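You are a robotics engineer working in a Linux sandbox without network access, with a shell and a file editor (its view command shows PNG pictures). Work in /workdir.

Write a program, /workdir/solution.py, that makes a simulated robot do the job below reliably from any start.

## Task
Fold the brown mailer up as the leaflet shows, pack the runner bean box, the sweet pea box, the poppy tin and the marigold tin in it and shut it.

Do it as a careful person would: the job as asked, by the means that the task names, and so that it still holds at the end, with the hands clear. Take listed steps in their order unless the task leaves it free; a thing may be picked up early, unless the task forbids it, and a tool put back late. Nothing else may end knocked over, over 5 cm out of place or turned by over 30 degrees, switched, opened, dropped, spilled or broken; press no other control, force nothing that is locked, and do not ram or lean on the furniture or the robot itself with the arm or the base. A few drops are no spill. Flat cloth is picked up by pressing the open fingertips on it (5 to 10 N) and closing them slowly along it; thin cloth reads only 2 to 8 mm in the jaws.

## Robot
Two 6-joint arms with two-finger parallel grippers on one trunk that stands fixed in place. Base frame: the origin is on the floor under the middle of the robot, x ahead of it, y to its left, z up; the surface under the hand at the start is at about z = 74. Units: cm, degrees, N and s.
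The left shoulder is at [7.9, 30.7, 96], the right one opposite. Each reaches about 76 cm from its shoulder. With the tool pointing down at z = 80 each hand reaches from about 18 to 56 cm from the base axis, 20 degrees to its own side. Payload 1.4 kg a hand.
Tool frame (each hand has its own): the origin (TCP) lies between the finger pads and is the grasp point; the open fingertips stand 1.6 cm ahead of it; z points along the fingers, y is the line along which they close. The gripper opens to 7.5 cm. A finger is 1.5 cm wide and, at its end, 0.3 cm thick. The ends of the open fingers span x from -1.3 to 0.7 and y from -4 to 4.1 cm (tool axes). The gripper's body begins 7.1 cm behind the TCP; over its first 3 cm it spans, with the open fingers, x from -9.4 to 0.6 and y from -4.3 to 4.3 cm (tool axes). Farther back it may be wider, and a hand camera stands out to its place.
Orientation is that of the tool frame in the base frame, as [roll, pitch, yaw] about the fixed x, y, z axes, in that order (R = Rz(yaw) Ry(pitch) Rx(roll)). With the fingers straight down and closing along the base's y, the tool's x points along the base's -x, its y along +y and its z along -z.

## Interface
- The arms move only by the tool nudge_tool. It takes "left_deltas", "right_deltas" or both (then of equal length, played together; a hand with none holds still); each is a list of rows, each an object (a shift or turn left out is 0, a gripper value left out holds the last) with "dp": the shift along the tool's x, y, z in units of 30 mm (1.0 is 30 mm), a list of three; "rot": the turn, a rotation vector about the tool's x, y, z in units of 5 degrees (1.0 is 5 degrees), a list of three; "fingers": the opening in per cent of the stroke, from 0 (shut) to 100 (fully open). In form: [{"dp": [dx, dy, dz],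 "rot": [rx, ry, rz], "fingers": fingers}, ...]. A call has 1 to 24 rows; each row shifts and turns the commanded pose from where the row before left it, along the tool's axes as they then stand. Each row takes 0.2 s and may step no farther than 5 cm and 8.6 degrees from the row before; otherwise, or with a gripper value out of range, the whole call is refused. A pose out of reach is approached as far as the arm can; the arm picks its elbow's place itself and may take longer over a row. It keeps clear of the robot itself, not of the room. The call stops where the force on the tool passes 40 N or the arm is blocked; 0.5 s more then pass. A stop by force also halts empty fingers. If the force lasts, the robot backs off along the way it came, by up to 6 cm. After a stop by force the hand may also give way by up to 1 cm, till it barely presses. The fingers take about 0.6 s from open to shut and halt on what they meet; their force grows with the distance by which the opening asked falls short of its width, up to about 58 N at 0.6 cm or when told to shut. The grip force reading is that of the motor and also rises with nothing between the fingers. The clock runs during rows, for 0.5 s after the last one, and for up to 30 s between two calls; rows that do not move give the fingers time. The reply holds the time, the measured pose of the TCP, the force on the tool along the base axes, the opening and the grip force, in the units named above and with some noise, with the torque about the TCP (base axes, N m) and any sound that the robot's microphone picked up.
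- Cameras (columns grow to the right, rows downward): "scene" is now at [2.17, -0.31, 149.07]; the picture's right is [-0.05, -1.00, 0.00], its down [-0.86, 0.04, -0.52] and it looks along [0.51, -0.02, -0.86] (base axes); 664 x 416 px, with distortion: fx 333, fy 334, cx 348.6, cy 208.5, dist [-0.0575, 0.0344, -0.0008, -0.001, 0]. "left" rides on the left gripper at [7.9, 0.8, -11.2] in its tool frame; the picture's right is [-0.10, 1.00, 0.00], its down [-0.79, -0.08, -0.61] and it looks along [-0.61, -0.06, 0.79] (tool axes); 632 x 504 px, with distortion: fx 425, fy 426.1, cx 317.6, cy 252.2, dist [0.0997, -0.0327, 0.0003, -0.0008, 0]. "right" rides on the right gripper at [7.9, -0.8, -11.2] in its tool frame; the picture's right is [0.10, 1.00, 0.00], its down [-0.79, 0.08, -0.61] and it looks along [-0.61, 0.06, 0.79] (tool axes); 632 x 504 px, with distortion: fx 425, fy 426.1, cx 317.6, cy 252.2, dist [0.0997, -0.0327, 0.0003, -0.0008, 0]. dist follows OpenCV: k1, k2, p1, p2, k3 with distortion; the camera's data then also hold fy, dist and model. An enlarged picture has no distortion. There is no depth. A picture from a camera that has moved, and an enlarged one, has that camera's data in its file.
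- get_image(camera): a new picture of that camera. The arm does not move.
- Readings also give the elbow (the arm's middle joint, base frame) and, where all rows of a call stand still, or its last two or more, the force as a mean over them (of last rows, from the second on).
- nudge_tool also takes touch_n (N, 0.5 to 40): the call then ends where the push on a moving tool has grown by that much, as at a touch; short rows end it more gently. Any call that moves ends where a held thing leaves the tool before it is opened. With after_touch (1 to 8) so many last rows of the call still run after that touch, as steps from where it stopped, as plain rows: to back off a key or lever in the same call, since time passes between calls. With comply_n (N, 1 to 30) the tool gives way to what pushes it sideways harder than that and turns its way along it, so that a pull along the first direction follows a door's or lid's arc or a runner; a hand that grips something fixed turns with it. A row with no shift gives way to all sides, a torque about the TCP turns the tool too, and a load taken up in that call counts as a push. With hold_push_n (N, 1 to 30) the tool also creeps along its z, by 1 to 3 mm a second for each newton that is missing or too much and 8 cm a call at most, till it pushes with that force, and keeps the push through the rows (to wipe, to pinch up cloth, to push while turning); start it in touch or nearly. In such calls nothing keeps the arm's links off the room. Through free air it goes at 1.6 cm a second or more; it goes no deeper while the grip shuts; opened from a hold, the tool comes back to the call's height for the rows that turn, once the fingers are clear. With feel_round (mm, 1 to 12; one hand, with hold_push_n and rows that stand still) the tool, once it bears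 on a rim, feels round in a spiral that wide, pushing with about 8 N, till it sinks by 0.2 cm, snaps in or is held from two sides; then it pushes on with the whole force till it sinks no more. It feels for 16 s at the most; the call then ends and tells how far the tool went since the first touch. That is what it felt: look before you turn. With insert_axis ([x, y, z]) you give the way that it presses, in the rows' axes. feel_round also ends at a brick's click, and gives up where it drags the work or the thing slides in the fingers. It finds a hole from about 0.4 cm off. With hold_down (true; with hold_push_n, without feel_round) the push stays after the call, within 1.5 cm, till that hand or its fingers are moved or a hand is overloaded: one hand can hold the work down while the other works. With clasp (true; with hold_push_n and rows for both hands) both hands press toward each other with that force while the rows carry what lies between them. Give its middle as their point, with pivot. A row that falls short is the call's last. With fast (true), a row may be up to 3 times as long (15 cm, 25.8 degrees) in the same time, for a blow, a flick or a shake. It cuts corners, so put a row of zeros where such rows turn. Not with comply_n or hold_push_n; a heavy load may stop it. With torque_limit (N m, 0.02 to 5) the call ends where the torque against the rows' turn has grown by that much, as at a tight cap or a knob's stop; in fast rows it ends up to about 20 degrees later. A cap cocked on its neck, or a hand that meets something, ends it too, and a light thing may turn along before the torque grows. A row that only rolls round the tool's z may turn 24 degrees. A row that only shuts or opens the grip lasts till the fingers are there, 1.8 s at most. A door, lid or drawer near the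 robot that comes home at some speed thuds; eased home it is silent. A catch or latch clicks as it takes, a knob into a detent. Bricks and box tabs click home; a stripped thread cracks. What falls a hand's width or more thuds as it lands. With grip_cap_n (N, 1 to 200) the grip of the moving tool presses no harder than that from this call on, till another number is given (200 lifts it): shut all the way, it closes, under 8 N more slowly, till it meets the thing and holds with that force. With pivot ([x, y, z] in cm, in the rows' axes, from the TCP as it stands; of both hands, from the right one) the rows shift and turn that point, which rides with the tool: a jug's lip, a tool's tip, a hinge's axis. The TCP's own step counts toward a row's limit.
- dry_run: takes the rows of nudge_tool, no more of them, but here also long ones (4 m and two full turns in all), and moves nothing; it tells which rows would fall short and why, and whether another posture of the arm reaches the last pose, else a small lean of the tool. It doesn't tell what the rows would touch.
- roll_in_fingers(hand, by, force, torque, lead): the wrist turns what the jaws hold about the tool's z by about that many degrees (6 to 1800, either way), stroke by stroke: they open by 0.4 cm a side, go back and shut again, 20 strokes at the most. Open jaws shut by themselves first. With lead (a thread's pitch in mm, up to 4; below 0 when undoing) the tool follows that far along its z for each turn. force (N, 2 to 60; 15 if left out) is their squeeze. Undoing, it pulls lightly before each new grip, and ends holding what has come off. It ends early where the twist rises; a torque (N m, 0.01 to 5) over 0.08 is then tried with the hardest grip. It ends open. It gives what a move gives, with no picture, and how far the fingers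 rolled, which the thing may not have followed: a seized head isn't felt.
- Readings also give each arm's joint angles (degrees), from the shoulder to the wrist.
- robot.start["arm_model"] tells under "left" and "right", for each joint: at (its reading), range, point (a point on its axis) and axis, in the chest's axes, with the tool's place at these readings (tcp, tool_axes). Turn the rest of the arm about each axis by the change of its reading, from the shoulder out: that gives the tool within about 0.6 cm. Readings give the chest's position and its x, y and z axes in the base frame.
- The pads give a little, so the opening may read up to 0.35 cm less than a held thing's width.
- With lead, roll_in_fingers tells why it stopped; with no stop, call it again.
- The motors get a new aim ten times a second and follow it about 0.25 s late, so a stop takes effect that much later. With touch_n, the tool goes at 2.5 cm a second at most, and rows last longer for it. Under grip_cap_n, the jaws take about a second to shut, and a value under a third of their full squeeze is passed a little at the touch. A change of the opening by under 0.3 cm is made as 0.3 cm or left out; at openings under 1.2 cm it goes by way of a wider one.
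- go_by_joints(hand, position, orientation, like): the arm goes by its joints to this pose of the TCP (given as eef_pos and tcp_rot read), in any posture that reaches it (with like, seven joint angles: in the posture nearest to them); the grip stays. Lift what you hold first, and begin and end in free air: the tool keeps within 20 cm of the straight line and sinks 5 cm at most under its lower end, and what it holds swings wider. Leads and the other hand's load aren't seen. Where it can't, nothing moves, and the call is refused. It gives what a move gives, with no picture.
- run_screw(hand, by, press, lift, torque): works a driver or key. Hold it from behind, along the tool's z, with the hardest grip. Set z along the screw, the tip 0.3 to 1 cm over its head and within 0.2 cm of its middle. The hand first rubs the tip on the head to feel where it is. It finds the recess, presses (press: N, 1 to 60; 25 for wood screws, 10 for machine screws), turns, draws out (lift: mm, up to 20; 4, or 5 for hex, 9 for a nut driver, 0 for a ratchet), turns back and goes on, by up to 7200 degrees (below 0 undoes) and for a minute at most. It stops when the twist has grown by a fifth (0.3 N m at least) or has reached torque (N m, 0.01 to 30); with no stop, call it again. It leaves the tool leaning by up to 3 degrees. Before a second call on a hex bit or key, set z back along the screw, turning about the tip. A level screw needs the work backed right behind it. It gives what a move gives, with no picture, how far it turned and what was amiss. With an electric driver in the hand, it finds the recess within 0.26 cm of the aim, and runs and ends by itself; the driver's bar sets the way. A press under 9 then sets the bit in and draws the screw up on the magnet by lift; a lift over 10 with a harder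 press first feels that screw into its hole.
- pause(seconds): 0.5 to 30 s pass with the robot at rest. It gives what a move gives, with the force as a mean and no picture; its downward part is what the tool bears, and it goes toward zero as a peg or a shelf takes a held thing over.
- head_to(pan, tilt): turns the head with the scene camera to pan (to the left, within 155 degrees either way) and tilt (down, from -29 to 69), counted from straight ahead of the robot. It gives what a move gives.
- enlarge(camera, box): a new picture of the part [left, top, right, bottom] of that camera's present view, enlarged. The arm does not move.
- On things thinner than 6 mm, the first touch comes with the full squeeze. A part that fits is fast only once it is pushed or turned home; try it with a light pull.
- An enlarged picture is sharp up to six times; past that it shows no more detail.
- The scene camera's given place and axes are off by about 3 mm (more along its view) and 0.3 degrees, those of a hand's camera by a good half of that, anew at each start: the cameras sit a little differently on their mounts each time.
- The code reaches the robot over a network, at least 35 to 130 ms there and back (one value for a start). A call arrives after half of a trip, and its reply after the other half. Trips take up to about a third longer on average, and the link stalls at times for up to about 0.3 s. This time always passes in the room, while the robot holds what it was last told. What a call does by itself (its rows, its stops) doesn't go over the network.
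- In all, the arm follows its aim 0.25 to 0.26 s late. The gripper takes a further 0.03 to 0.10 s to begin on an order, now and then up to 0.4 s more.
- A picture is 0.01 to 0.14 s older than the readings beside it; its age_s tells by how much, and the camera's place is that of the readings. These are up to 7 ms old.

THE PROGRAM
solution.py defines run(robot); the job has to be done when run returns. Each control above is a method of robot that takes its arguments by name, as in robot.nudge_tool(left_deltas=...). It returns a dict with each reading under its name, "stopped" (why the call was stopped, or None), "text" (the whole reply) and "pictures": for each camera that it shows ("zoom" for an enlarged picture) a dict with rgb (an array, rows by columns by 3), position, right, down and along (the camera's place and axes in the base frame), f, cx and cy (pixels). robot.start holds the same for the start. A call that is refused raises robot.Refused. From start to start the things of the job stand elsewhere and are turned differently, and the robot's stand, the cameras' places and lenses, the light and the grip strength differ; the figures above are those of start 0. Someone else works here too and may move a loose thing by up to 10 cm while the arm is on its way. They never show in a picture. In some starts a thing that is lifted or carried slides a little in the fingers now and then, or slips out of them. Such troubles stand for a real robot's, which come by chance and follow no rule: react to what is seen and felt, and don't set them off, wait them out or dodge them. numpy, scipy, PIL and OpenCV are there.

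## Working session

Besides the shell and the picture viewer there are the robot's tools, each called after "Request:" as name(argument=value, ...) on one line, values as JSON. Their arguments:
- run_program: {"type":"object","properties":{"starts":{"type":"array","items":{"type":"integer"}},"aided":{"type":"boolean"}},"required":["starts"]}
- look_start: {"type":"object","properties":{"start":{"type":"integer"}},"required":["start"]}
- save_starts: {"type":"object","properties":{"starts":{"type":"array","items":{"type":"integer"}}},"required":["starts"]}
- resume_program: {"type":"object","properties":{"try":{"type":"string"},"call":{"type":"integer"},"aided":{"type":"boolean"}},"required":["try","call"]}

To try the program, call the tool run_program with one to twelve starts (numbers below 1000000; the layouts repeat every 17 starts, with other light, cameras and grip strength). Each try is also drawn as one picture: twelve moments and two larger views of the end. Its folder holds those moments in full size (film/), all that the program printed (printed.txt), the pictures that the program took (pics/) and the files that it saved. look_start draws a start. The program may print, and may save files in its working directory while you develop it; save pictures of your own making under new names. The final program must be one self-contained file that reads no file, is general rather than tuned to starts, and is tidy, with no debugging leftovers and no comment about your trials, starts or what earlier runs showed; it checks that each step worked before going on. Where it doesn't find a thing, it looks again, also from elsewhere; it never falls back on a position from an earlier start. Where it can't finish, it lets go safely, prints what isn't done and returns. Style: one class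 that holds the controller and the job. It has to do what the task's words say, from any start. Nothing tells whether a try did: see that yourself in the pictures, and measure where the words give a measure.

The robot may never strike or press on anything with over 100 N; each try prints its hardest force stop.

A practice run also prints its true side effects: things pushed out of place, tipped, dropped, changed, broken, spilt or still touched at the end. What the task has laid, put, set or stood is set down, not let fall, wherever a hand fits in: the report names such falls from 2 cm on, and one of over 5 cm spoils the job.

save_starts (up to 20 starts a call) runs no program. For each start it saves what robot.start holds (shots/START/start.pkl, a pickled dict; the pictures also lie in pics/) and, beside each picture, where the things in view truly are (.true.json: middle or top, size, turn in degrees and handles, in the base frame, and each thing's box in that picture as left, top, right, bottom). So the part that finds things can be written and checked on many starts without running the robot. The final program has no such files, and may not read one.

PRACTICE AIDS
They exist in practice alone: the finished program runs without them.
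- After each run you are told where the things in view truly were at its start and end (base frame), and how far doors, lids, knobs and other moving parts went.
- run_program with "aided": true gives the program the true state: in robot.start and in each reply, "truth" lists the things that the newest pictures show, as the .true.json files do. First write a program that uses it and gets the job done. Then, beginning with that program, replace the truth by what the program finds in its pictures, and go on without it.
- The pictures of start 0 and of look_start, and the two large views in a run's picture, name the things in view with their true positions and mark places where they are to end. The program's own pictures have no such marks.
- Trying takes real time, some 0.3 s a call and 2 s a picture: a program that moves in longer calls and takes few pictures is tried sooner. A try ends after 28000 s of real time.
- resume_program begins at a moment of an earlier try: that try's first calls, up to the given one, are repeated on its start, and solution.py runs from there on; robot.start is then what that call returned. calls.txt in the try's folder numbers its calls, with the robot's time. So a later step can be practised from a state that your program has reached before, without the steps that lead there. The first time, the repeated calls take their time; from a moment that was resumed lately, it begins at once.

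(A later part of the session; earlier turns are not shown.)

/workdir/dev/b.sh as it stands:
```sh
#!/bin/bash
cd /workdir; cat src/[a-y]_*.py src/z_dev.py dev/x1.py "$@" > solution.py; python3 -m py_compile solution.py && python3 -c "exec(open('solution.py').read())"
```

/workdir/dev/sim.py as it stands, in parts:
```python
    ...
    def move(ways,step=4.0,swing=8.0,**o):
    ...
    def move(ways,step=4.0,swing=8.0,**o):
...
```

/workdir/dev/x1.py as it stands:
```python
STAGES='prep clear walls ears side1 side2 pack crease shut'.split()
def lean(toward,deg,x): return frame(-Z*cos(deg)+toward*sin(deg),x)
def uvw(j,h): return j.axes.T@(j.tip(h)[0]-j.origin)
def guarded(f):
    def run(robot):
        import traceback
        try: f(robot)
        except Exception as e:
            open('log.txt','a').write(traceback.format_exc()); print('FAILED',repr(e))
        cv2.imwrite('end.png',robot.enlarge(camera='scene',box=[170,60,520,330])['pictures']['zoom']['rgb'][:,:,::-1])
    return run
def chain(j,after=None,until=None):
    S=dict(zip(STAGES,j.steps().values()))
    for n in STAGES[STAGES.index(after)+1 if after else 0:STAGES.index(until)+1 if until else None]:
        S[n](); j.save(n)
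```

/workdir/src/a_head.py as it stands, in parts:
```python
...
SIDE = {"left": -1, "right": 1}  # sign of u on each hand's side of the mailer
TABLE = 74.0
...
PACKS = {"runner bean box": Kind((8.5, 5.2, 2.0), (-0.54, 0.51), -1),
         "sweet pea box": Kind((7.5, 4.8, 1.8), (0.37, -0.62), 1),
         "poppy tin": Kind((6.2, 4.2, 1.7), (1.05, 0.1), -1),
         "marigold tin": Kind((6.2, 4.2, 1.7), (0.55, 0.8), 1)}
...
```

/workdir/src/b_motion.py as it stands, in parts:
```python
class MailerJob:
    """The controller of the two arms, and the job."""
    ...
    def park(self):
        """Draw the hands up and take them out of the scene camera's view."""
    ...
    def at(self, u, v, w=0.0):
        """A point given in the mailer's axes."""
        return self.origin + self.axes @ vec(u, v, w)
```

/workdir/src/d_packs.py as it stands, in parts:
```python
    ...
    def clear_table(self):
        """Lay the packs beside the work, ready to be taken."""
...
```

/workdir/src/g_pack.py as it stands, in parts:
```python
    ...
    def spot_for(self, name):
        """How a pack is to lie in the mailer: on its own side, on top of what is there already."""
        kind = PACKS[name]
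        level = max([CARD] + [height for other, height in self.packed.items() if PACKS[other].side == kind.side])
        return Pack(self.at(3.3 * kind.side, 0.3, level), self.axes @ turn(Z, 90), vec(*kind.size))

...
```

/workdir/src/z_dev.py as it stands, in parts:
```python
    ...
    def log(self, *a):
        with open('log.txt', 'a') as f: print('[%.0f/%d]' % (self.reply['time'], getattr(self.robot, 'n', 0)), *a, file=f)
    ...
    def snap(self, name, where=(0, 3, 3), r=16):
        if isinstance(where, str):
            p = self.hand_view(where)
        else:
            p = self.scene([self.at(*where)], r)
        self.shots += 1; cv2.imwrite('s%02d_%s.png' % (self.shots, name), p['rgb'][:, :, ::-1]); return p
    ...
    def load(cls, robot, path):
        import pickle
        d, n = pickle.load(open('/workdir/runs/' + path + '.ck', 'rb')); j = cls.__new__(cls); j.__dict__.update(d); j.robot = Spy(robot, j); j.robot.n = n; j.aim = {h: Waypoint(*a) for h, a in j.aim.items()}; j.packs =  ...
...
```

Request:
run_program(starts=[54,55,56,57,59,62,64,65,66,67], aided=true)

```text
start 54: the program ran to its end; ended at 1000 s after 406 calls; force stops 0; side effects: none; picture: runs/089_start54/film.png
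truly, at the start (base frame, cm): brown mailer middle [42.8, -4.8, 74.1], turned 15.0 degrees; runner bean box middle [44.5, 31.6, 75.0], turned -125.0 degrees; brown mailer inside top [42.7, -4.4, 74.3], turned 15.0 degrees; sweet pea box middle [24.1, 35.1, 74.9], turned -125.0 degrees; poppy tin middle [36.2, -25.3, 74.8], turned 72.0 degrees; marigold tin middle [29.0, -36.9, 74.8], turned 46.0 degrees; brown mailer left lid wing middle [27.8, 8.9, 74.1], turned to 0.0 degrees (shut 90.0, open 0.0); brown mailer lid middle [38.5, 11.6, 74.1], turned to -0.0 degrees (shut 90.0, open 0.0); brown mailer tuck flap middle [36.5, 19.4, 74.1], turned to -0.0 degrees (shut 90.0, open 0.0); brown mailer left front ear middle [33.1, -16.0, 74.1], turned to -0.0 degrees (shut 90.0, open 0.0); brown mailer left back ear middle [28.8, 0.2, 74.1], turned to 0.0 degrees (shut 90.0, open 0.0); brown mailer back wall middle [40.6, 3.5, 74.1], turned to -0.0 degrees (shut 90.0, open 0.0); brown mailer left wall top middle [27.1, -8.9, 74.1], turned to 0.0 degrees (shut 90.0, open 0.0); brown mailer left outer wall middle [30.2, -8.1, 74.1], turned to -0.0 degrees (shut 90.0, open 0.0); brown mailer left inner wall middle [24.0, -9.7, 74.1], turned to 0.0 degrees (shut 90.0, open 0.0); brown mailer right lid wing middle [49.2, 14.5, 74.1], turned to 0.0 degrees (shut 90.0, open 0.0)
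truly, at the end (base frame, cm): brown mailer middle [41.7, 1.1, 74.1], turned -92.0 degrees; sweet pea box middle [42.0, -1.7, 75.2], turned 175.0 degrees; brown mailer left wall top middle [42.0, 10.9, 80.0], turned to 83.2 degrees (shut 90.0, open 0.0); brown mailer left outer wall middle [42.1, 11.2, 77.1], turned to 89.6 degrees (shut 90.0, open 0.0); brown mailer left inner wall middle [42.0, 10.5, 77.2], turned to 96.0 degrees (shut 90.0, open 0.0); brown mailer right wall top middle [41.4, -8.7, 80.0], turned to 82.3 degrees (shut 90.0, open 0.0); brown mailer right outer wall middle [41.4, -9.0, 77.1], turned to 89.6 degrees (shut 90.0, open 0.0)
truly, parts that move: brown mailer left lid wing turns from 90 (shut) to 0 (open) degrees: 0 at the start, 0 to 166 on the way, 97.3 at the end; brown mailer lid turns from 90 (shut) to 0 (open) degrees: -0 at the start, -6.5 to 91.4 on the way, 91.4 at the end; brown mailer tuck flap turns from 90 (shut) to 0 (open) degrees: -0 at the start, -0 to 116.3 on the way, 88.2 at the end; brown mailer left front ear turns from 90 (shut) to 0 (open) degrees: -0 at the start, -22.6 to 172 on the way, 89.5 at the end; brown mailer left back ear turns from 90 (shut) to 0 (open) degrees: 0 at the start, -16.6 to 156 on the way, 89.5 at the end; brown mailer back wall turns from 90 (shut) to 0 (open) degrees: -0 at the start, -0 to 143.5 on the way, 91.2 at the end; brown mailer left wall top turns from 90 (shut) to 0 (open) degrees: 0 at the start, 0 to 99.1 on the way, 83.2 at the end; brown mailer left outer wall turns from 90 (shut) to 0 (open) degrees: -0 at the start, -0 to 90.5 on the way, 89.6 at the end

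start 55: the program ran to its end; ended at 939 s after 385 calls; force stops 0; side effects: none; picture: runs/089_start55/film.png
truly, at the start (base frame, cm): brown mailer middle [41.8, 10.0, 74.1], turned -134.0 degrees; runner bean box middle [48.0, 46.3, 75.0], turned -160.0 degrees; brown mailer inside top [42.1, 9.7, 74.3], turned -134.0 degrees; sweet pea box middle [28.2, 48.2, 74.9], turned -8.0 degrees; poppy tin middle [57.1, -27.7, 74.8], turned -115.0 degrees; marigold tin middle [37.2, -20.2, 74.8], turned -13.0 degrees; brown mailer right inner wall middle [28.4, -4.0, 74.1], turned to 0.0 degrees (shut 90.0, open 0.0); brown mailer right wall top middle [30.6, -1.7, 74.1], turned to 0.0 degrees (shut 90.0, open 0.0); brown mailer right outer wall middle [32.8, 0.6, 74.1], turned to -0.0 degrees (shut 90.0, open 0.0); brown mailer right front ear middle [27.3, 7.0, 74.1], turned to -0.0 degrees (shut 90.0, open 0.0); brown mailer right back ear middle [39.4, -4.7, 74.1], turned to 0.0 degrees (shut 90.0, open 0.0); brown mailer front wall middle [35.7, 15.9, 74.1], turned to 0.0 degrees (shut 90.0, open 0.0); brown mailer left front ear middle [44.2, 24.6, 74.1], turned to -0.0 degrees (shut 90.0, open 0.0); brown mailer right lid wing middle [46.4, -9.8, 74.1], turned to 0.0 degrees (shut 90.0, open 0.0); brown mailer back wall middle [48.0, 4.0, 74.1], turned to -0.0 degrees (shut 90.0, open 0.0); brown mailer left outer wall middle [50.8, 19.3, 74.1], turned to -0.0 degrees (shut 90.0, open 0.0)
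truly, at the end (base frame, cm): brown mailer middle [41.0, 3.9, 74.1], turned -89.0 degrees; sweet pea box middle [41.7, 1.1, 75.2], turned 3.0 degrees; brown mailer left wall top middle [40.9, 13.7, 80.0], turned to 82.7 degrees (shut 90.0, open 0.0); brown mailer left outer wall middle [40.9, 14.0, 77.1], turned to 89.6 degrees (shut 90.0, open 0.0); brown mailer left inner wall middle [40.9, 13.3, 77.2], turned to 96.6 degrees (shut 90.0, open 0.0); brown mailer left lid wing middle [41.0, 12.5, 77.6], turned to 99.7 degrees (shut 90.0, open 0.0)
truly, parts that move: brown mailer right inner wall turns from 90 (shut) to 0 (open) degrees: 0 at the start, -0.4 to 111.6 on the way, 96.1 at the end; brown mailer right wall top turns from 90 (shut) to 0 (open) degrees: 0 at the start, -0.6 to 98.2 on the way, 83.1 at the end; brown mailer right outer wall turns from 90 (shut) to 0 (open) degrees: -0 at the start, -0 to 90.5 on the way, 89.6 at the end; brown mailer right front ear turns from 90 (shut) to 0 (open) degrees: -0 at the start, -13.6 to 160.7 on the way, 89.5 at the end; brown mailer right back ear turns from 90 (shut) to 0 (open) degrees: 0 at the start, -20.1 to 152.9 on the way, 89.5 at the end; brown mailer front wall turns from 90 (shut) to 0 (open) degrees: 0 at the start, 0 to 142.8 on the way, 89.3 at the end; brown mailer left front ear turns from 90 (shut) to 0 (open) degrees: -0 at the start, -11.5 to 166.6 on the way, 89.5 at the end; brown mailer right lid wing turns from 90 (shut) to 0 (open) degrees: 0 at the start, 0 to 165.7 on the way, 99.1 at the end

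start 56: the program ran to its end; ended at 990 s after 396 calls; force stops 0; side effects: none; picture: runs/089_start56/film.png
truly, at the start (base frame, cm): brown mailer middle [44.4, 10.1, 74.1], turned -32.0 degrees; runner bean box middle [50.3, 44.9, 75.0], turned 175.0 degrees; brown mailer inside top [44.6, 10.5, 74.3], turned -32.0 degrees; sweet pea box middle [34.1, 42.3, 74.9], turned -149.0 degrees; poppy tin middle [52.3, -28.1, 74.8], turned 91.0 degrees; marigold tin middle [51.0, -16.0, 74.8], turned 45.0 degrees; brown mailer left wall top middle [30.7, 18.9, 74.1], turned to 0.0 degrees (shut 90.0, open 0.0); brown mailer left outer wall middle [33.5, 17.1, 74.1], turned to -0.0 degrees (shut 90.0, open 0.0); brown mailer left inner wall middle [28.1, 20.6, 74.1], turned to 0.0 degrees (shut 90.0, open 0.0); brown mailer left back ear middle [38.6, 23.8, 74.1], turned to 0.0 degrees (shut 90.0, open 0.0); brown mailer front wall middle [39.9, 3.0, 74.1], turned to 0.0 degrees (shut 90.0, open 0.0); brown mailer left front ear middle [29.6, 9.6, 74.1], turned to -0.0 degrees (shut 90.0, open 0.0); brown mailer left lid wing middle [44.2, 30.5, 74.1], turned to 0.0 degrees (shut 90.0, open 0.0); brown mailer back wall middle [49.0, 17.4, 74.1], turned to -0.0 degrees (shut 90.0, open 0.0); brown mailer right front ear middle [50.2, -3.5, 74.1], turned to -0.0 degrees (shut 90.0, open 0.0); brown mailer lid middle [53.5, 24.4, 74.1], turned to -0.0 degrees (shut 90.0, open 0.0)
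truly, at the end (base frame, cm): sweet pea box middle [41.8, 0.7, 75.2], turned -177.0 degrees; brown mailer left wall top middle [40.8, 13.6, 80.0], turned to 82.8 degrees (shut 90.0, open 0.0); brown mailer left outer wall middle [40.8, 14.0, 77.1], turned to 89.6 degrees (shut 90.0, open 0.0); brown mailer left inner wall middle [40.8, 13.3, 77.2], turned to 96.5 degrees (shut 90.0, open 0.0)
truly, parts that move: brown mailer left wall top turns from 90 (shut) to 0 (open) degrees: 0 at the start, 0 to 99.2 on the way, 82.8 at the end; brown mailer left outer wall turns from 90 (shut) to 0 (open) degrees: -0 at the start, -0 to 90.5 on the way, 89.6 at the end; brown mailer left inner wall turns from 90 (shut) to 0 (open) degrees: 0 at the start, 0 to 111.6 on the way, 96.5 at the end; brown mailer left back ear turns from 90 (shut) to 0 (open) degrees: 0 at the start, -18.5 to 147.1 on the way, 89.5 at the end; brown mailer front wall turns from 90 (shut) to 0 (open) degrees: 0 at the start, 0 to 144.9 on the way, 89.3 at the end; brown mailer left front ear turns from 90 (shut) to 0 (open) degrees: -0 at the start, -19.4 to 160.4 on the way, 89.5 at the end; brown mailer left lid wing turns from 90 (shut) to 0 (open) degrees: 0 at the start, 0 to 164.9 on the way, 98.7 at the end; brown mailer back wall turns from 90 (shut) to 0 (open) degrees: -0 at the start, -0.1 to 144.2 on the way, 91.2 at the end

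start 57: the program ran to its end; ended at 957 s after 386 calls; force stops 0; side effects: none; picture: runs/089_start57/film.png
truly, at the start (base frame, cm): brown mailer middle [46.3, -3.5, 74.1], turned -104.0 degrees; runner bean box middle [61.3, 25.4, 75.0], turned -72.0 degrees; brown mailer inside top [46.7, -3.6, 74.3], turned -104.0 degrees; sweet pea box middle [38.4, 27.0, 74.9], turned -17.0 degrees; poppy tin middle [58.5, -40.3, 74.8], turned -125.0 degrees; marigold tin middle [50.7, -28.8, 74.8], turned -82.0 degrees; brown mailer right front ear middle [35.2, -13.3, 74.1], turned to -0.0 degrees (shut 90.0, open 0.0); brown mailer left front ear middle [41.1, 10.4, 74.1], turned to -0.0 degrees (shut 90.0, open 0.0); brown mailer front wall middle [38.1, -1.4, 74.1], turned to 0.0 degrees (shut 90.0, open 0.0); brown mailer right wall top middle [42.4, -19.2, 74.1], turned to 0.0 degrees (shut 90.0, open 0.0); brown mailer right outer wall middle [43.2, -16.1, 74.1], turned to -0.0 degrees (shut 90.0, open 0.0); brown mailer right inner wall middle [41.6, -22.3, 74.1], turned to 0.0 degrees (shut 90.0, open 0.0); brown mailer right back ear middle [51.5, -17.4, 74.1], turned to 0.0 degrees (shut 90.0, open 0.0); brown mailer left outer wall middle [49.5, 9.1, 74.1], turned to -0.0 degrees (shut 90.0, open 0.0); brown mailer left wall top middle [50.3, 12.3, 74.1], turned to 0.0 degrees (shut 90.0, open 0.0); brown mailer left inner wall middle [51.1, 15.4, 74.1], turned to 0.0 degrees (shut 90.0, open 0.0)
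truly, at the end (base frame, cm): sweet pea box middle [41.1, -3.7, 75.2], turned 0.0 degrees; brown mailer right wall top middle [40.9, -10.5, 80.0], turned to 82.5 degrees (shut 90.0, open 0.0); brown mailer right outer wall middle [40.9, -10.9, 77.1], turned to 89.6 degrees (shut 90.0, open 0.0); brown mailer left wall top middle [39.9, 9.0, 80.0], turned to 82.8 degrees (shut 90.0, open 0.0); brown mailer right inner wall middle [40.8, -10.1, 77.2], turned to 96.7 degrees (shut 90.0, open 0.0); brown mailer left outer wall middle [39.9, 9.3, 77.1], turned to 89.6 degrees (shut 90.0, open 0.0)
truly, parts that move: brown mailer right front ear turns from 90 (shut) to 0 (open) degrees: -0 at the start, -12.9 to 167.5 on the way, 89.5 at the end; brown mailer left front ear turns from 90 (shut) to 0 (open) degrees: -0 at the start, -12.4 to 172 on the way, 89.5 at the end; brown mailer front wall turns from 90 (shut) to 0 (open) degrees: 0 at the start, 0 to 142.5 on the way, 89.2 at the end; brown mailer right wall top turns from 90 (shut) to 0 (open) degrees: 0 at the start, -0.2 to 97.8 on the way, 82.5 at the end; brown mailer right outer wall turns from 90 (shut) to 0 (open) degrees: -0 at the start, -0 to 90.5 on the way, 89.6 at the end; brown mailer right inner wall turns from 90 (shut) to 0 (open) degrees: 0 at the start, 0 to 109.4 on the way, 96.7 at the end; brown mailer right back ear turns from 90 (shut) to 0 (open) degrees: 0 at the start, -24.6 to 144.4 on the way, 89.5 at the end; brown mailer left outer wall turns from 90 (shut) to 0 (open) degrees: -0 at the start, -0 to 90.4 on the way, 89.6 at the end

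start 59: the program ran to its end; ended at 895 s after 347 calls; force stops 0; side effects: none; picture: runs/089_start59/film.png
truly, at the start (base frame, cm): brown mailer middle [39.4, -6.9, 74.1], turned -82.0 degrees; runner bean box middle [50.6, 17.7, 75.0], turned -42.0 degrees; brown mailer inside top [39.8, -6.8, 74.3], turned -82.0 degrees; sweet pea box middle [30.8, 37.5, 74.9], turned 104.0 degrees; poppy tin middle [44.0, -43.9, 74.8], turned 118.0 degrees; brown mailer right front ear middle [32.7, -20.1, 74.1], turned to -0.0 degrees (shut 90.0, open 0.0); brown mailer right outer wall middle [41.2, -19.7, 74.1], turned to -0.0 degrees (shut 90.0, open 0.0); brown mailer right wall top middle [41.6, -22.9, 74.1], turned to 0.0 degrees (shut 90.0, open 0.0); brown mailer right inner wall middle [42.0, -26.1, 74.1], turned to 0.0 degrees (shut 90.0, open 0.0); brown mailer front wall middle [31.0, -8.0, 74.1], turned to 0.0 degrees (shut 90.0, open 0.0); brown mailer right back ear middle [49.4, -17.8, 74.1], turned to 0.0 degrees (shut 90.0, open 0.0); brown mailer back wall middle [47.9, -5.7, 74.1], turned to -0.0 degrees (shut 90.0, open 0.0); brown mailer right lid wing middle [57.8, -15.5, 74.1], turned to 0.0 degrees (shut 90.0, open 0.0); brown mailer left front ear middle [29.4, 4.1, 74.1], turned to -0.0 degrees (shut 90.0, open 0.0); brown mailer left outer wall middle [37.7, 6.0, 74.1], turned to -0.0 degrees (shut 90.0, open 0.0); brown mailer left inner wall middle [36.8, 12.4, 74.1], turned to 0.0 degrees (shut 90.0, open 0.0)
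truly, at the end (base frame, cm): sweet pea box middle [41.6, -4.8, 75.2], turned 0.0 degrees; brown mailer right wall top middle [41.6, -11.6, 80.0], turned to 82.5 degrees (shut 90.0, open 0.0); brown mailer right outer wall middle [41.6, -12.0, 77.1], turned to 89.6 degrees (shut 90.0, open 0.0); brown mailer right inner wall middle [41.6, -11.3, 77.2], turned to 96.7 degrees (shut 90.0, open 0.0); drain plate middle [39.0, 81.5, 74.9], turned -90.0 degrees; brown mailer left wall top middle [40.9, 7.9, 80.0], turned to 82.4 degrees (shut 90.0, open 0.0)
truly, parts that move: brown mailer right front ear turns from 90 (shut) to 0 (open) degrees: -0 at the start, -12.1 to 168.2 on the way, 89.5 at the end; brown mailer right outer wall turns from 90 (shut) to 0 (open) degrees: -0 at the start, -0 to 90.5 on the way, 89.6 at the end; brown mailer right wall top turns from 90 (shut) to 0 (open) degrees: 0 at the start, 0 to 97.9 on the way, 82.5 at the end; brown mailer right inner wall turns from 90 (shut) to 0 (open) degrees: 0 at the start, 0 to 109.8 on the way, 96.7 at the end; brown mailer front wall turns from 90 (shut) to 0 (open) degrees: 0 at the start, 0 to 143 on the way, 89.2 at the end; brown mailer right back ear turns from 90 (shut) to 0 (open) degrees: 0 at the start, -8.8 to 145 on the way, 89.5 at the end; brown mailer back wall turns from 90 (shut) to 0 (open) degrees: -0 at the start, -0 to 145.2 on the way, 91.3 at the end; brown mailer right lid wing turns from 90 (shut) to 0 (open) degrees: 0 at the start, 0 to 166.3 on the way, 99.6 at the end

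start 62: the program ran to its end; ended at 1070 s after 440 calls; force stops 0; side effects: none; picture: runs/089_start62/film.png
truly, at the start (base frame, cm): brown mailer middle [55.2, -15.1, 74.1], turned 109.0 degrees; runner bean box middle [73.7, 17.8, 75.0], turned -89.0 degrees; brown mailer inside top [54.8, -15.3, 74.3], turned 109.0 degrees; sweet pea box middle [40.6, 11.4, 74.9], turned 163.0 degrees; poppy tin middle [64.3, -47.7, 74.8], turned 128.0 degrees; marigold tin middle [50.9, -40.0, 74.8], turned -94.0 degrees; brown mailer left lid wing middle [42.7, -31.2, 74.1], turned to 0.0 degrees (shut 90.0, open 0.0); brown mailer tuck flap middle [31.6, -23.3, 74.1], turned to -0.0 degrees (shut 90.0, open 0.0)
truly, at the end (base frame, cm): brown mailer middle [42.1, -3.8, 74.1], turned -89.0 degrees; sweet pea box middle [42.3, -6.8, 75.2], turned 179.0 degrees; brown mailer right wall top middle [42.2, -13.6, 80.0], turned to 82.4 degrees (shut 90.0, open 0.0); brown mailer right outer wall middle [42.2, -13.9, 77.1], turned to 89.6 degrees (shut 90.0, open 0.0); brown mailer right inner wall middle [42.2, -13.2, 77.2], turned to 96.9 degrees (shut 90.0, open 0.0); drain plate middle [49.0, 76.5, 74.9], turned -90.0 degrees
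truly, parts that move: brown mailer left lid wing turns from 90 (shut) to 0 (open) degrees: 0 at the start, 0 to 166.8 on the way, 99.8 at the end; brown mailer tuck flap turns from 90 (shut) to 0 (open) degrees: -0 at the start, -0.4 to 116.3 on the way, 88 at the end; brown mailer lid turns from 90 (shut) to 0 (open) degrees: -0 at the start, -7.1 to 91.5 on the way, 91.5 at the end; brown mailer left back ear turns from 90 (shut) to 0 (open) degrees: 0 at the start, -13.6 to 151.1 on the way, 89.5 at the end; brown mailer back wall turns from 90 (shut) to 0 (open) degrees: -0 at the start, -0 to 148.2 on the way, 90.9 at the end; brown mailer right inner wall turns from 90 (shut) to 0 (open) degrees: 0 at the start, 0 to 109.1 on the way, 96.9 at the end; brown mailer right wall top turns from 90 (shut) to 0 (open) degrees: 0 at the start, 0 to 92 on the way, 82.4 at the end; brown mailer right back ear turns from 90 (shut) to 0 (open) degrees: 0 at the start, -28.5 to 161.4 on the way, 89.5 at the end

start 64: the program ran to its end; ended at 980 s after 397 calls; force stops 0; side effects: none; picture: runs/089_start64/film.png
truly, at the start (base frame, cm): brown mailer middle [27.0, 11.5, 74.1], turned -123.0 degrees; runner bean box middle [42.6, 44.3, 75.0], turned -136.0 degrees; brown mailer inside top [27.3, 11.3, 74.3], turned -123.0 degrees; sweet pea box middle [31.2, 42.4, 74.9], turned -174.0 degrees; poppy tin middle [41.3, -24.1, 74.8], turned -62.0 degrees; marigold tin middle [23.2, -31.4, 74.8], turned -159.0 degrees; brown mailer left inner wall middle [37.6, 27.8, 74.1], turned to 0.0 degrees (shut 90.0, open 0.0); brown mailer left wall top middle [35.8, 25.1, 74.1], turned to 0.0 degrees (shut 90.0, open 0.0); brown mailer left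 outer wall middle [34.1, 22.4, 74.1], turned to -0.0 degrees (shut 90.0, open 0.0); brown mailer left back ear middle [40.7, 17.2, 74.1], turned to 0.0 degrees (shut 90.0, open 0.0); brown mailer left front ear middle [26.6, 26.4, 74.1], turned to -0.0 degrees (shut 90.0, open 0.0); brown mailer left lid wing middle [47.3, 11.5, 74.1], turned to 0.0 degrees (shut 90.0, open 0.0); brown mailer back wall middle [34.2, 6.8, 74.1], turned to -0.0 degrees (shut 90.0, open 0.0); brown mailer front wall middle [19.8, 16.2, 74.1], turned to 0.0 degrees (shut 90.0, open 0.0); mailer leaflet middle [67.2, 18.2, 87.3], turned -88.0 degrees; brown mailer lid middle [41.2, 2.3, 74.1], turned to -0.0 degrees (shut 90.0, open 0.0)
truly, at the end (base frame, cm): sweet pea box middle [38.1, 1.5, 75.2], turned 168.0 degrees; brown mailer left wall top middle [38.7, 14.4, 80.0], turned to 83.4 degrees (shut 90.0, open 0.0); brown mailer left outer wall middle [38.7, 14.7, 77.1], turned to 89.6 degrees (shut 90.0, open 0.0); brown mailer left inner wall middle [38.7, 14.0, 77.2], turned to 95.8 degrees (shut 90.0, open 0.0)
truly, parts that move: brown mailer left inner wall turns from 90 (shut) to 0 (open) degrees: 0 at the start, 0 to 106.3 on the way, 95.8 at the end; brown mailer left wall top turns from 90 (shut) to 0 (open) degrees: 0 at the start, 0 to 99.1 on the way, 83.4 at the end; brown mailer left outer wall turns from 90 (shut) to 0 (open) degrees: -0 at the start, -0 to 90.5 on the way, 89.6 at the end; brown mailer left back ear turns from 90 (shut) to 0 (open) degrees: 0 at the start, -26.8 to 147.1 on the way, 89.5 at the end; brown mailer left front ear turns from 90 (shut) to 0 (open) degrees: -0 at the start, -9.5 to 158.7 on the way, 89.5 at the end; brown mailer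 left lid wing turns from 90 (shut) to 0 (open) degrees: 0 at the start, 0 to 166 on the way, 97.3 at the end; brown mailer back wall turns from 90 (shut) to 0 (open) degrees: -0 at the start, -0 to 147.2 on the way, 91.3 at the end; brown mailer front wall turns from 90 (shut) to 0 (open) degrees: 0 at the start, 0 to 140.9 on the way, 89.2 at the end

start 65: the program ran to its end; ended at 1044 s after 433 calls; force stops 0; side effects: none; picture: runs/089_start65/film.png
truly, at the start (base frame, cm): brown mailer middle [41.6, -19.6, 74.1], turned 13.0 degrees; runner bean box middle [59.2, 8.7, 75.0], turned -46.0 degrees; brown mailer inside top [41.5, -19.2, 74.3], turned 13.0 degrees; sweet pea box middle [47.4, 26.3, 74.9], turned 68.0 degrees; poppy tin middle [43.5, -49.5, 74.8], turned 111.0 degrees; marigold tin middle [37.0, -38.8, 74.8], turned -14.0 degrees; brown mailer left outer wall middle [28.9, -22.5, 74.1], turned to -0.0 degrees (shut 90.0, open 0.0); brown mailer left wall top middle [25.8, -23.2, 74.1], turned to -0.0 degrees (shut 90.0, open 0.0); brown mailer left front ear middle [31.5, -30.5, 74.1], turned to -0.0 degrees (shut 90.0, open 0.0); brown mailer left inner wall middle [22.7, -23.9, 74.1], turned to -0.0 degrees (shut 90.0, open 0.0); brown mailer left back ear middle [27.8, -14.1, 74.1], turned to 0.0 degrees (shut 90.0, open 0.0); brown mailer front wall middle [43.5, -27.9, 74.1], turned to 0.0 degrees (shut 90.0, open 0.0); brown mailer back wall middle [39.7, -11.3, 74.1], turned to -0.0 degrees (shut 90.0, open 0.0); brown mailer left lid wing middle [27.1, -5.4, 74.1], turned to 0.0 degrees (shut 90.0, open 0.0); brown mailer lid middle [37.9, -3.1, 74.1], turned to -0.0 degrees (shut 90.0, open 0.0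); brown mailer right front ear middle [55.4, -25.2, 74.1], turned to -0.0 degrees (shut 90.0, open 0.0)
truly, at the end (base frame, cm): brown mailer middle [41.4, -4.6, 74.1], turned -87.0 degrees; sweet pea box middle [41.8, -7.7, 75.2], turned 2.0 degrees; brown mailer right wall top middle [41.9, -14.3, 80.0], turned to 83.2 degrees (shut 90.0, open 0.0); brown mailer right outer wall middle [41.9, -14.7, 77.1], turned to 89.6 degrees (shut 90.0, open 0.0); drain plate middle [39.0, 76.5, 74.9], turned -90.0 degrees; brown mailer right inner wall middle [41.9, -13.9, 77.2], turned to 96.0 degrees (shut 90.0, open 0.0)
truly, parts that move: brown mailer left outer wall turns from 90 (shut) to 0 (open) degrees: -0 at the start, -0 to 90.7 on the way, 89.5 at the end; brown mailer left wall top turns from 90 (shut) to 0 (open) degrees: -0 at the start, -0 to 98.9 on the way, 83.3 at the end; brown mailer left front ear turns from 90 (shut) to 0 (open) degrees: -0 at the start, -19.2 to 167.5 on the way, 89.5 at the end; brown mailer left inner wall turns from 90 (shut) to 0 (open) degrees: -0 at the start, -0 to 110.3 on the way, 96 at the end; brown mailer left back ear turns from 90 (shut) to 0 (open) degrees: 0 at the start, -18.4 to 162.4 on the way, 89.5 at the end; brown mailer front wall turns from 90 (shut) to 0 (open) degrees: 0 at the start, 0 to 144.8 on the way, 89.4 at the end; brown mailer back wall turns from 90 (shut) to 0 (open) degrees: -0 at the start, -0 to 144.2 on the way, 91.1 at the end; brown mailer left lid wing turns from 90 (shut) to 0 (open) degrees: 0 at the start, 0 to 167.2 on the way, 100.1 at the end

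start 66: the program ran to its end; ended at 978 s after 382 calls; force stops 0; side effects: none; picture: runs/089_start66/film.png
truly, at the start (base frame, cm): brown mailer middle [40.2, 15.1, 74.1], turned 88.0 degrees; runner bean box middle [34.6, 54.4, 75.0], turned -53.0 degrees; brown mailer inside top [39.8, 15.2, 74.3], turned 88.0 degrees; sweet pea box middle [27.8, 43.8, 74.9], turned 92.0 degrees; poppy tin middle [30.3, -23.5, 74.8], turned -115.0 degrees; marigold tin middle [57.7, -15.3, 74.8], turned 98.0 degrees; brown mailer left back ear middle [31.5, 3.2, 74.1], turned to 0.0 degrees (shut 90.0, open 0.0); brown mailer right inner wall middle [40.8, 34.6, 74.1], turned to 0.0 degrees (shut 90.0, open 0.0); brown mailer left lid wing middle [22.9, 4.6, 74.1], turned to 0.0 degrees (shut 90.0, open 0.0); brown mailer right wall top middle [40.7, 31.4, 74.1], turned to 0.0 degrees (shut 90.0, open 0.0); brown mailer right back ear middle [32.2, 27.6, 74.1], turned to 0.0 degrees (shut 90.0, open 0.0); brown mailer right outer wall middle [40.6, 28.1, 74.1], turned to -0.0 degrees (shut 90.0, open 0.0); brown mailer left wall top middle [39.8, -1.1, 74.1], turned to 0.0 degrees (shut 90.0, open 0.0); brown mailer left inner wall middle [39.7, -4.3, 74.1], turned to 0.0 degrees (shut 90.0, open 0.0); brown mailer left outer wall middle [39.9, 2.2, 74.1], turned to -0.0 degrees (shut 90.0, open 0.0); brown mailer right lid wing middle [23.5, 26.7, 74.1], turned to 0.0 degrees (shut 90.0, open 0.0)
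truly, at the end (base frame, cm): sweet pea box middle [40.0, 1.6, 75.2], turned 1.0 degrees; brown mailer left wall top middle [39.2, 14.2, 80.0], turned to 83.3 degrees (shut 90.0, open 0.0); brown mailer left outer wall middle [39.2, 14.5, 77.1], turned to 89.6 degrees (shut 90.0, open 0.0); brown mailer left inner wall middle [39.3, 13.8, 77.2], turned to 96.0 degrees (shut 90.0, open 0.0)
truly, parts that move: brown mailer left back ear turns from 90 (shut) to 0 (open) degrees: 0 at the start, -13.4 to 155.8 on the way, 89.5 at the end; brown mailer right inner wall turns from 90 (shut) to 0 (open) degrees: 0 at the start, 0 to 110.7 on the way, 96.5 at the end; brown mailer left lid wing turns from 90 (shut) to 0 (open) degrees: 0 at the start, 0 to 166.4 on the way, 99.6 at the end; brown mailer right wall top turns from 90 (shut) to 0 (open) degrees: 0 at the start, 0 to 94.9 on the way, 82.8 at the end; brown mailer right back ear turns from 90 (shut) to 0 (open) degrees: 0 at the start, -0.9 to 159.1 on the way, 89.5 at the end; brown mailer right outer wall turns from 90 (shut) to 0 (open) degrees: -0 at the start, -0 to 90.7 on the way, 89.6 at the end; brown mailer left wall top turns from 90 (shut) to 0 (open) degrees: 0 at the start, 0 to 98.8 on the way, 83.3 at the end; brown mailer left inner wall turns from 90 (shut) to 0 (open) degrees: 0 at the start, 0 to 106.2 on the way, 96 at the end

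start 67: the program ran to its end; ended at 1145 s after 450 calls; force stops 0; side effects: none; picture: runs/089_start67/film.png
truly, at the start (base frame, cm): brown mailer middle [41.5, 8.9, 74.1], turned 59.0 degrees; runner bean box middle [64.0, 35.4, 75.0], turned 46.0 degrees; brown mailer inside top [41.1, 9.1, 74.3], turned 59.0 degrees; sweet pea box middle [45.1, 36.9, 74.9], turned -119.0 degrees; poppy tin middle [53.7, -19.9, 74.8], turned -43.0 degrees; marigold tin middle [32.1, -18.4, 74.8], turned 1.0 degrees; brown mailer left inner wall middle [31.6, -7.8, 74.1], turned to 0.0 degrees (shut 90.0, open 0.0); brown mailer left wall top middle [33.2, -5.1, 74.1], turned to 0.0 degrees (shut 90.0, open 0.0); brown mailer left back ear middle [28.0, 2.6, 74.1], turned to 0.0 degrees (shut 90.0, open 0.0); brown mailer left outer wall middle [34.9, -2.3, 74.1], turned to -0.0 degrees (shut 90.0, open 0.0); brown mailer left lid wing middle [21.2, 8.0, 74.1], turned to 0.0 degrees (shut 90.0, open 0.0); brown mailer left front ear middle [42.5, -5.9, 74.1], turned to -0.0 degrees (shut 90.0, open 0.0); brown mailer back wall middle [34.1, 13.2, 74.1], turned to -0.0 degrees (shut 90.0, open 0.0); brown mailer lid middle [26.9, 17.5, 74.1], turned to -0.0 degrees (shut 90.0, open 0.0); brown mailer front wall middle [48.8, 4.6, 74.1], turned to 0.0 degrees (shut 90.0, open 0.0); brown mailer right lid wing middle [32.4, 27.1, 74.1], turned to 0.0 degrees (shut 90.0, open 0.0)
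truly, at the end (base frame, cm): brown mailer middle [42.2, 5.0, 74.1], turned -97.0 degrees; sweet pea box middle [42.2, 1.8, 75.2], turned 170.0 degrees; brown mailer left wall top middle [43.5, 14.7, 80.0], turned to 83.1 degrees (shut 90.0, open 0.0); brown mailer left outer wall middle [43.5, 15.0, 77.1], turned to 89.6 degrees (shut 90.0, open 0.0); brown mailer left inner wall middle [43.5, 14.3, 77.2], turned to 96.1 degrees (shut 90.0, open 0.0)
truly, parts that move: brown mailer left inner wall turns from 90 (shut) to 0 (open) degrees: 0 at the start, 0 to 106.4 on the way, 96.1 at the end; brown mailer left wall top turns from 90 (shut) to 0 (open) degrees: 0 at the start, 0 to 99 on the way, 83.1 at the end; brown mailer left back ear turns from 90 (shut) to 0 (open) degrees: 0 at the start, -11.5 to 158.3 on the way, 89.5 at the end; brown mailer left outer wall turns from 90 (shut) to 0 (open) degrees: -0 at the start, -0 to 90.5 on the way, 89.6 at the end; brown mailer left lid wing turns from 90 (shut) to 0 (open) degrees: 0 at the start, -1.1 to 165.8 on the way, 96.5 at the end; brown mailer left front ear turns from 90 (shut) to 0 (open) degrees: -0 at the start, -12.1 to 158.4 on the way, 89.5 at the end; brown mailer back wall turns from 90 (shut) to 0 (open) degrees: -0 at the start, -0 to 146.7 on the way, 90.9 at the end; brown mailer lid turns from 90 (shut) to 0 (open) degrees: -0 at the start, -6.9 to 91.5 on the way, 91.5 at the end
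```

```bash
cd /workdir; grep -E "INTERR|!!|Trace|route|lookout|not seen|rake|set down False" runs/089*/log.txt | grep -v "held thing left" | cut -c1-200; for f in runs/089*/log.txt; do echo $f $(grep -c LOOK $f) $(grep LOOK $f | tail -1 | cut -c1-200); done; for r in 088_start35 088_start43 088_start46; do echo $r; grep -B4 -A7 "set down False" runs/$r/log.txt | cut -c1-200; done
```

```text
runs/089_start62/log.txt:[100/88] rake 50 1
runs/089_start65/log.txt:[109/84] not seen runner bean box 1
runs/089_start65/log.txt:[133/96] set down False 0.0 [-0.1 -0.2 -0.4]
runs/089_start54/log.txt 17 [998/405] LOOK17 41.2 1.2/-92 front:89 back:90 lid:91 flap:83 lw:98 rw:102 mis 0.000 | err -0.0 -0.5/0
runs/089_start55/log.txt 17 [936/384] LOOK17 41.0 4.1/-89 front:89 back:90 lid:91 flap:83 lw:100 rw:102 mis 0.000 | err -0.2 0.0/0
runs/089_start56/log.txt 18 [987/395] LOOK18 41.2 4.1/-87 front:89 back:90 lid:92 flap:83 lw:100 rw:102 mis 0.000 | err -0.3 -0.2/0
runs/089_start57/log.txt 17 [955/385] LOOK17 40.3 -0.7/-87 front:89 back:90 lid:91 flap:84 lw:102 rw:100 mis 0.000 | err -0.1 -0.1/-0
runs/089_start59/log.txt 17 [892/346] LOOK17 41.4 -2.0/-88 front:89 back:90 lid:91 flap:83 lw:102 rw:100 mis 0.000 | err 0.1 0.2/-0
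runs/089_start62/log.txt 20 [1067/439] LOOK20 41.8 -3.7/-89 front:89 back:90 lid:91 flap:84 lw:102 rw:98 mis 0.000 | err -0.1 -0.3/-0
runs/089_start64/log.txt 19 [978/396] LOOK19 38.0 4.4/-93 front:89 back:90 lid:91 flap:84 lw:98 rw:102 mis 0.000 | err 0.2 -0.2/0
runs/089_start65/log.txt 17 [1041/432] LOOK17 40.8 -4.8/-87 front:89 back:90 lid:91 flap:83 lw:102 rw:100 mis 0.000 | err 0.2 -0.6/-0
runs/089_start66/log.txt 18 [976/381] LOOK18 39.9 4.4/-88 front:89 back:90 lid:91 flap:84 lw:99 rw:103 mis 0.000 | err 0.0 0.3/0
runs/089_start67/log.txt 20 [1142/449] LOOK20 41.6 5.4/-97 front:89 back:90 lid:92 flap:83 lw:98 rw:90 mis 0.000 | err -0.3 -0.6/0
088_start35
[637/271] in sweet pea box 0.08 [-0.5  0.3  0. ] true [-0.9  0.2  0.9] 179.0 0
[641/275] take poppy tin ('r', 180, 30, 0, 0.5) [0.1 0.2] 0
[648/277] gap 4.17 10.5 [-0.1 -0.   0. ]
[652/279] !! ['stopped in row 6 (right hand): the held thing left the tool; the commanded pose is now the measured one']
[652/279] set down False 0.97 [0. 0. 0.]
[660/287] LOOK12 40.6 6.2/-89 front:89 back:90 mis 0.000 | err 0.4 -0.1/-1 
[660/288] in poppy tin 1.00 None true [45.6 -2.8 -1.5] 152.0 0
[660/288] in poppy tin 1.00 None true [45.6 -2.8 -1.5] 152.0 0
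[665/292] take poppy tin ('r', 0, 30, 0, 0.5) [0.1 0.2] -1
[671/294] gap 4.17 10.7 [0.  0.1 0.1]
[681/298] set down True 4.17 [-0.2 -0.2 -0. ]
[691/304] LOOK13 40.6 6.2/-89 front:89 back:90 mis 0.000 | err 0.4 -0.1/-1 
088_start43
[689/305] in sweet pea box 0.11 [-0.3  0.1  0. ] true [-0.2 -0.2  0.9] 177.0 0
[694/309] take poppy tin ('r', 180, 30, 0, 0.5) [ 0.3 -0.2] 0
[700/311] gap 4.17 5.3 [ 0.1 -0.   0.2]
[706/313] !! ['stopped in row 20 (right hand): the held thing left the tool; the commanded pose is now the measured one']
[706/313] set down False 2.49 [0. 0. 0.]
[716/321] LOOK12 40.7 -1.0/-91 front:89 back:90 mis 0.000 | err -0.1 0.2/-0 
[716/322] in poppy tin 1.00 None true [29.   3.7 -1.5] 158.0 0
[716/322] in poppy tin 1.00 None true [29.   3.7 -1.5] 158.0 0
[720/325] take poppy tin ('r', 180, 30, 0, 0.5) [0.3 0.1] 0
[726/327] gap 4.17 11.5 [ 0.1 -0.1  0.1]
[734/330] set down True 4.17 [-0.2 -0.2 -0. ]
[744/336] LOOK13 40.7 -1.0/-91 front:89 back:90 mis 0.000 | err -0.1 0.2/-0 
088_start46
[78/68] stage poppy tin [ 45. -26.] [ 38.   -43.62]
[82/70] take poppy tin ('r', 0, 30, 0, 0.5) [0.1 0.2] 1
[88/72] gap 4.16 11.2 [-0.1 -0.  -0. ]
[91/74] !! ['stopped in row 6 (right hand): the held thing left the tool; the commanded pose is now the measured one']
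[91/74] set down False 2.51 [0. 0. 0.]
[99/84] stage poppy tin [ 43. -30.] [ 38.   -43.62]
[103/86] take poppy tin ('r', 0, 30, 0, 0.5) [0.1 0.3] 1
[109/88] gap 4.16 10.8 [ 0.2  0.  -0. ]
[115/91] set down True 4.16 [-0.3  0.1 -0.1]
[121/99] stage runner bean box [61. 26.] [52.   54.38]
[126/101] take runner bean box ('l', 180, 30, 0, 0.5) [-0.1 -0.1] 0
[131/103] gap 5.1 12.1 [-0.1  0.1  0.1]
```

```bash
cd /workdir; for r in 089_start65 060_start16 069_start3 073_start7; do echo $r; grep -B4 -A1 "set down False" runs/$r/log.txt | cut -c1-160; done; echo; for f in runs/0[6-8]*/log.txt; do n=$(grep -c "set down" $f); [ $n -gt 0 ] && echo -n "$(echo $f | cut -c6-17):$n "; done; echo; grep -h "\] gap [0-9.]* [0-9.]* \[" runs/08[89]*/log.txt | awk '{print $4}' | sort -n | awk '{a[NR]=$1} END{print NR, a[1],a[int(NR*.05)],a[int(NR*.25)],a[int(NR/2)],a[int(NR*.9)],a[NR]}'; grep -h "set down True" runs/08[89]*/log.txt | cut -d' ' -f5- | sort -k4 | awk 'NR%12==0'
```

```text
089_start65
[114/90] stage runner bean box [65. 16.] [54. 41.]
[120/92] take runner bean box ('l', 0, 30, 0, 0.5) [ 0.1 -0.2] 0
[125/94] gap 5.1 11.5 [ 0.1  0.  -0. ]
[128/95] !! ['stopped in row 3 (left hand): the held thing left the tool; the commanded pose is now the measured one']
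[133/96] set down False 0.0 [-0.1 -0.2 -0.4]
[141/120] stage runner bean box [65. 16.] [54. 41.]
060_start16
[111/95] stage poppy tin [ 54. -20.] [ 38. -43.]
[116/97] take poppy tin ('r', 0, 30, 0, 0.5) [-0.1  0. ] 0
[122/99] gap 4.17 10.7 [0.1 0.1 0.1]
[124/100] !! ['stopped in row 3 (right hand): the held thing left the tool; the commanded pose is now the measured one']
[127/101] set down False 0.0 [-0.1 -0.  -0.2]
[136/117] stage poppy tin [ 53. -20.] [ 38. -43.]
069_start3
[69/61] take sweet pea box ('l', 0, -30, 0, 0.5) [-0.1 -0. ] 0
[75/63] gap 4.7 10.7 [-0.1  0.1  0.1]
[76/64] !! ['stopped in row 3 (left hand): the held thing left the tool; the commanded pose is now the measured one']
[76/64] route left 3 11 0.1 [1.5 2.9]
[80/65] set down False 0.0 [ 0.  -0.1  0.1]
[88/79] stage sweet pea box [24. 35.] [38.  44.5]
[94/81] take sweet pea box ('l', 0, -30, 0, 0.5) [-0.1  0. ] 0
[100/83] gap 4.7 11.5 [-0.1  0.1 -0. ]
[102/84] !! ['stopped in row 3 (left hand): the held thing left the tool; the commanded pose is now the measured one']
[102/84] route left 3 11 0.1 [1.3 2.9]
[106/85] set down False 0.02 [ 0.1  0.1 -0.1]
[115/99] stage sweet pea box [24. 35.] [38.  44.5]
073_start7
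[93/73] stage sweet pea box [53. 24.] [40.   39.25]
[97/75] take sweet pea box ('l', 0, 30, 0, 0.5) [-0.1 -0.1] 0
[103/77] gap 4.73 10.6 [ 0.2 -0.   0.2]
[105/78] !! ['stopped in row 3 (left hand): the held thing left the tool; the commanded pose is now the measured one']
[107/79] set down False 0.0 [-0.1 -0.  -0.1]
[115/98] stage sweet pea box [53. 24.] [40.   39.25]

060_start1/l:2 060_start11/:2 060_start13/:3 060_start16/:5 060_start6/l:3 068_start1/l:2 068_start11/:2 068_start13/:3 068_start3/l:4 068_start6/l:7 068_start9/l:3 069_start1/l:2 069_start11/:2 069_start13/:3 069_start15/:2 069_start2/l:3 069_start3/l:5 069_start6/l:3 069_start9/l:3 073_start1/l:6 073_start11/:3 073_start13/:3 073_start7/l:4 074_start19/:7 074_start24/:7 074_start26/:8 074_start28/:7 074_start30/:7 077_start17/:3 077_start20/:8 077_start21/:7 077_start22/:7 077_start23/:7 077_start25/:6 078_start1/l:2 078_start10/:4 078_start11/:7 078_start12/:4 078_start14/:7 078_start15/:6 078_start16/:8 078_start17/:3 088_start34/:7 088_start35/:7 088_start36/:7 088_start41/:7 088_start43/:9 088_start44/:8 088_start46/:9 088_start47/:7 089_start54/:8 089_start55/:7 089_start56/:7 089_start57/:7 089_start59/:5 089_start62/:7 089_start64/:7 089_start65/:8 089_start66/:6 089_start67/:8 
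132 5.3 6.0 10.1 11.0 12.3 45.5
4.14 [-0.1 -0.   0.2]
4.18 [-0.2  0.  -0. ]
5.1 [-0.2 -0.3  0. ]
4.18 [-0.1 -0.1  0.1]
5.1 [-0.2  0.1  0.1]
5.1 [-0.1  0.1  0.3]
4.18 [-0.2 -0.1 -0. ]
5.12 [-0.3  0.2 -0. ]
4.7 [-0.2  0.3 -0.1]
4.18 [0.  0.1 0.1]
```

```bash
cd /workdir; grep -h "\] gap [0-9.]* [2-9][0-9]\.[0-9] \[" -B1 -A1 runs/08[89]*/log.txt | cut -c1-150; grep CHECKPOINT runs/089_start5[59]/log.txt | grep side2
cat > dev/e36.py <<'E'
DROPS = {'runner bean box': [13.5], 'sweet pea box': [11.2], 'poppy tin': [9.0], 'marigold tin': [6.5]}
class J(MailerJob):
    def set_down(self, grasp, way):
        name = getattr(self, 'cur', None)
        if name and DROPS[name] and way[-3][0][2] > TABLE + 7.5:
            u = DROPS[name].pop(0); h = grasp.hand
            self.move({h: way[:-3] + [(self.at(u * SIDE[h], 0, 8), None)]}, step=3, swing=7, carrying=True)
            self.move({h: [(None, None, 7.5)] * 4}, grip_cap_n=200)
            p = self.snap('drop', r=20); t = self.truth[name]
            self.log('DROP', name, u, (self.axes.T @ (t['centre'] - self.origin)).round(1), t['yaw'], t['tilt'], t['when'] - self.robot.n)
            return
        MailerJob.set_down(self, grasp, way)
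    def put_in(self, name, spot):
        self.cur = name; MailerJob.put_in(self, name, spot); self.cur = None
@guarded
def run(robot):
    j = J.load(robot, '089_start55/side2')
    j.clear_table()
    for name in PACKS:
        j.put_in(name, j.spot_for(name)); j.park(); j.snap('after', r=20)
E
dev/b.sh dev/e36.py
```

```text
[723/301] take runner bean box ('l', 0, 30, 0, 0.5) [-0.3 -1.1] 0
[732/303] gap 0.0 45.5 [ 0.  -0.1  0.1]
[737/307] LOOK12 41.8 -3.7/-88 front:89 back:90 mis 0.000 | err -0.1 -0.2/0 
runs/089_start55/log.txt:[602/250] CHECKPOINT side2 089_start55 call 250
runs/089_start59/log.txt:[557/215] CHECKPOINT side2 089_start59 call 215
```

Request:
resume_program(try="089_start55", call=250, aided=true)

```text
start 55: the program ran to its end; ended at 699 s after 59 calls; force stops 0; side effects: none; picture: runs/090_start55/film.png
truly, at the start (base frame, cm): brown mailer middle [41.8, 10.0, 74.1], turned -134.0 degrees; runner bean box middle [48.0, 46.3, 75.0], turned -160.0 degrees; brown mailer inside top [42.1, 9.7, 74.3], turned -134.0 degrees; sweet pea box middle [28.2, 48.2, 74.9], turned -8.0 degrees; poppy tin middle [57.1, -27.7, 74.8], turned -115.0 degrees; marigold tin middle [37.2, -20.2, 74.8], turned -13.0 degrees; brown mailer right inner wall middle [28.4, -4.0, 74.1], turned to 0.0 degrees (shut 90.0, open 0.0); brown mailer right wall top middle [30.6, -1.7, 74.1], turned to 0.0 degrees (shut 90.0, open 0.0); brown mailer right outer wall middle [32.8, 0.6, 74.1], turned to -0.0 degrees (shut 90.0, open 0.0); brown mailer right front ear middle [27.3, 7.0, 74.1], turned to -0.0 degrees (shut 90.0, open 0.0); brown mailer right back ear middle [39.4, -4.7, 74.1], turned to 0.0 degrees (shut 90.0, open 0.0);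 brown mailer front wall middle [35.7, 15.9, 74.1], turned to 0.0 degrees (shut 90.0, open 0.0); brown mailer left front ear middle [44.2, 24.6, 74.1], turned to -0.0 degrees (shut 90.0, open 0.0); brown mailer right lid wing middle [46.4, -9.8, 74.1], turned to 0.0 degrees (shut 90.0, open 0.0); brown mailer back wall middle [48.0, 4.0, 74.1], turned to -0.0 degrees (shut 90.0, open 0.0); brown mailer left outer wall middle [50.8, 19.3, 74.1], turned to -0.0 degrees (shut 90.0, open 0.0)
truly, at the end (base frame, cm): brown mailer middle [40.4, 3.7, 74.1], turned -90.0 degrees; runner bean box middle [40.9, 17.3, 75.0], turned -180.0 degrees; brown mailer inside top [40.8, 3.7, 74.3], turned -90.0 degrees; sweet pea box middle [41.0, 26.2, 74.9], turned 1.0 degrees; poppy tin middle [40.9, -0.9, 75.1], turned -175.0 degrees; marigold tin middle [39.6, -3.2, 76.8], turned 0.0 degrees; brown mailer left lid wing middle [46.4, 14.8, 85.5], turned to 0.7 degrees (shut 90.0, open 0.0); brown mailer left wall top middle [40.5, 13.5, 80.0], turned to 82.6 degrees (shut 90.0, open 0.0); brown mailer left outer wall middle [40.5, 13.8, 77.1], turned to 89.6 degrees (shut 90.0, open 0.0); brown mailer left inner wall middle [40.5, 13.1, 77.2], turned to 96.6 degrees (shut 90.0, open 0.0)
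truly, parts that move: brown mailer right inner wall turns from 90 (shut) to 0 (open) degrees: 0 at the start, -0.4 to 111.6 on the way, 96.1 at the end; brown mailer right wall top turns from 90 (shut) to 0 (open) degrees: 0 at the start, -0.6 to 98.2 on the way, 83.2 at the end; brown mailer right outer wall turns from 90 (shut) to 0 (open) degrees: -0 at the start, -0 to 90.5 on the way, 89.5 at the end; brown mailer right front ear turns from 90 (shut) to 0 (open) degrees: -0 at the start, -13.6 to 160.7 on the way, 89.5 at the end; brown mailer right back ear turns from 90 (shut) to 0 (open) degrees: 0 at the start, -20.1 to 152.9 on the way, 89.5 at the end; brown mailer front wall turns from 90 (shut) to 0 (open) degrees: 0 at the start, 0 to 142.8 on the way, 89.3 at the end; brown mailer left front ear turns from 90 (shut) to 0 (open) degrees: -0 at the start, -11.5 to 166.6 on the way, 89.8 at the end; brown mailer right lid wing turns from 90 (shut) to 0 (open) degrees: 0 at the start, 0 to 0.8 on the way, 0.3 at the end
```

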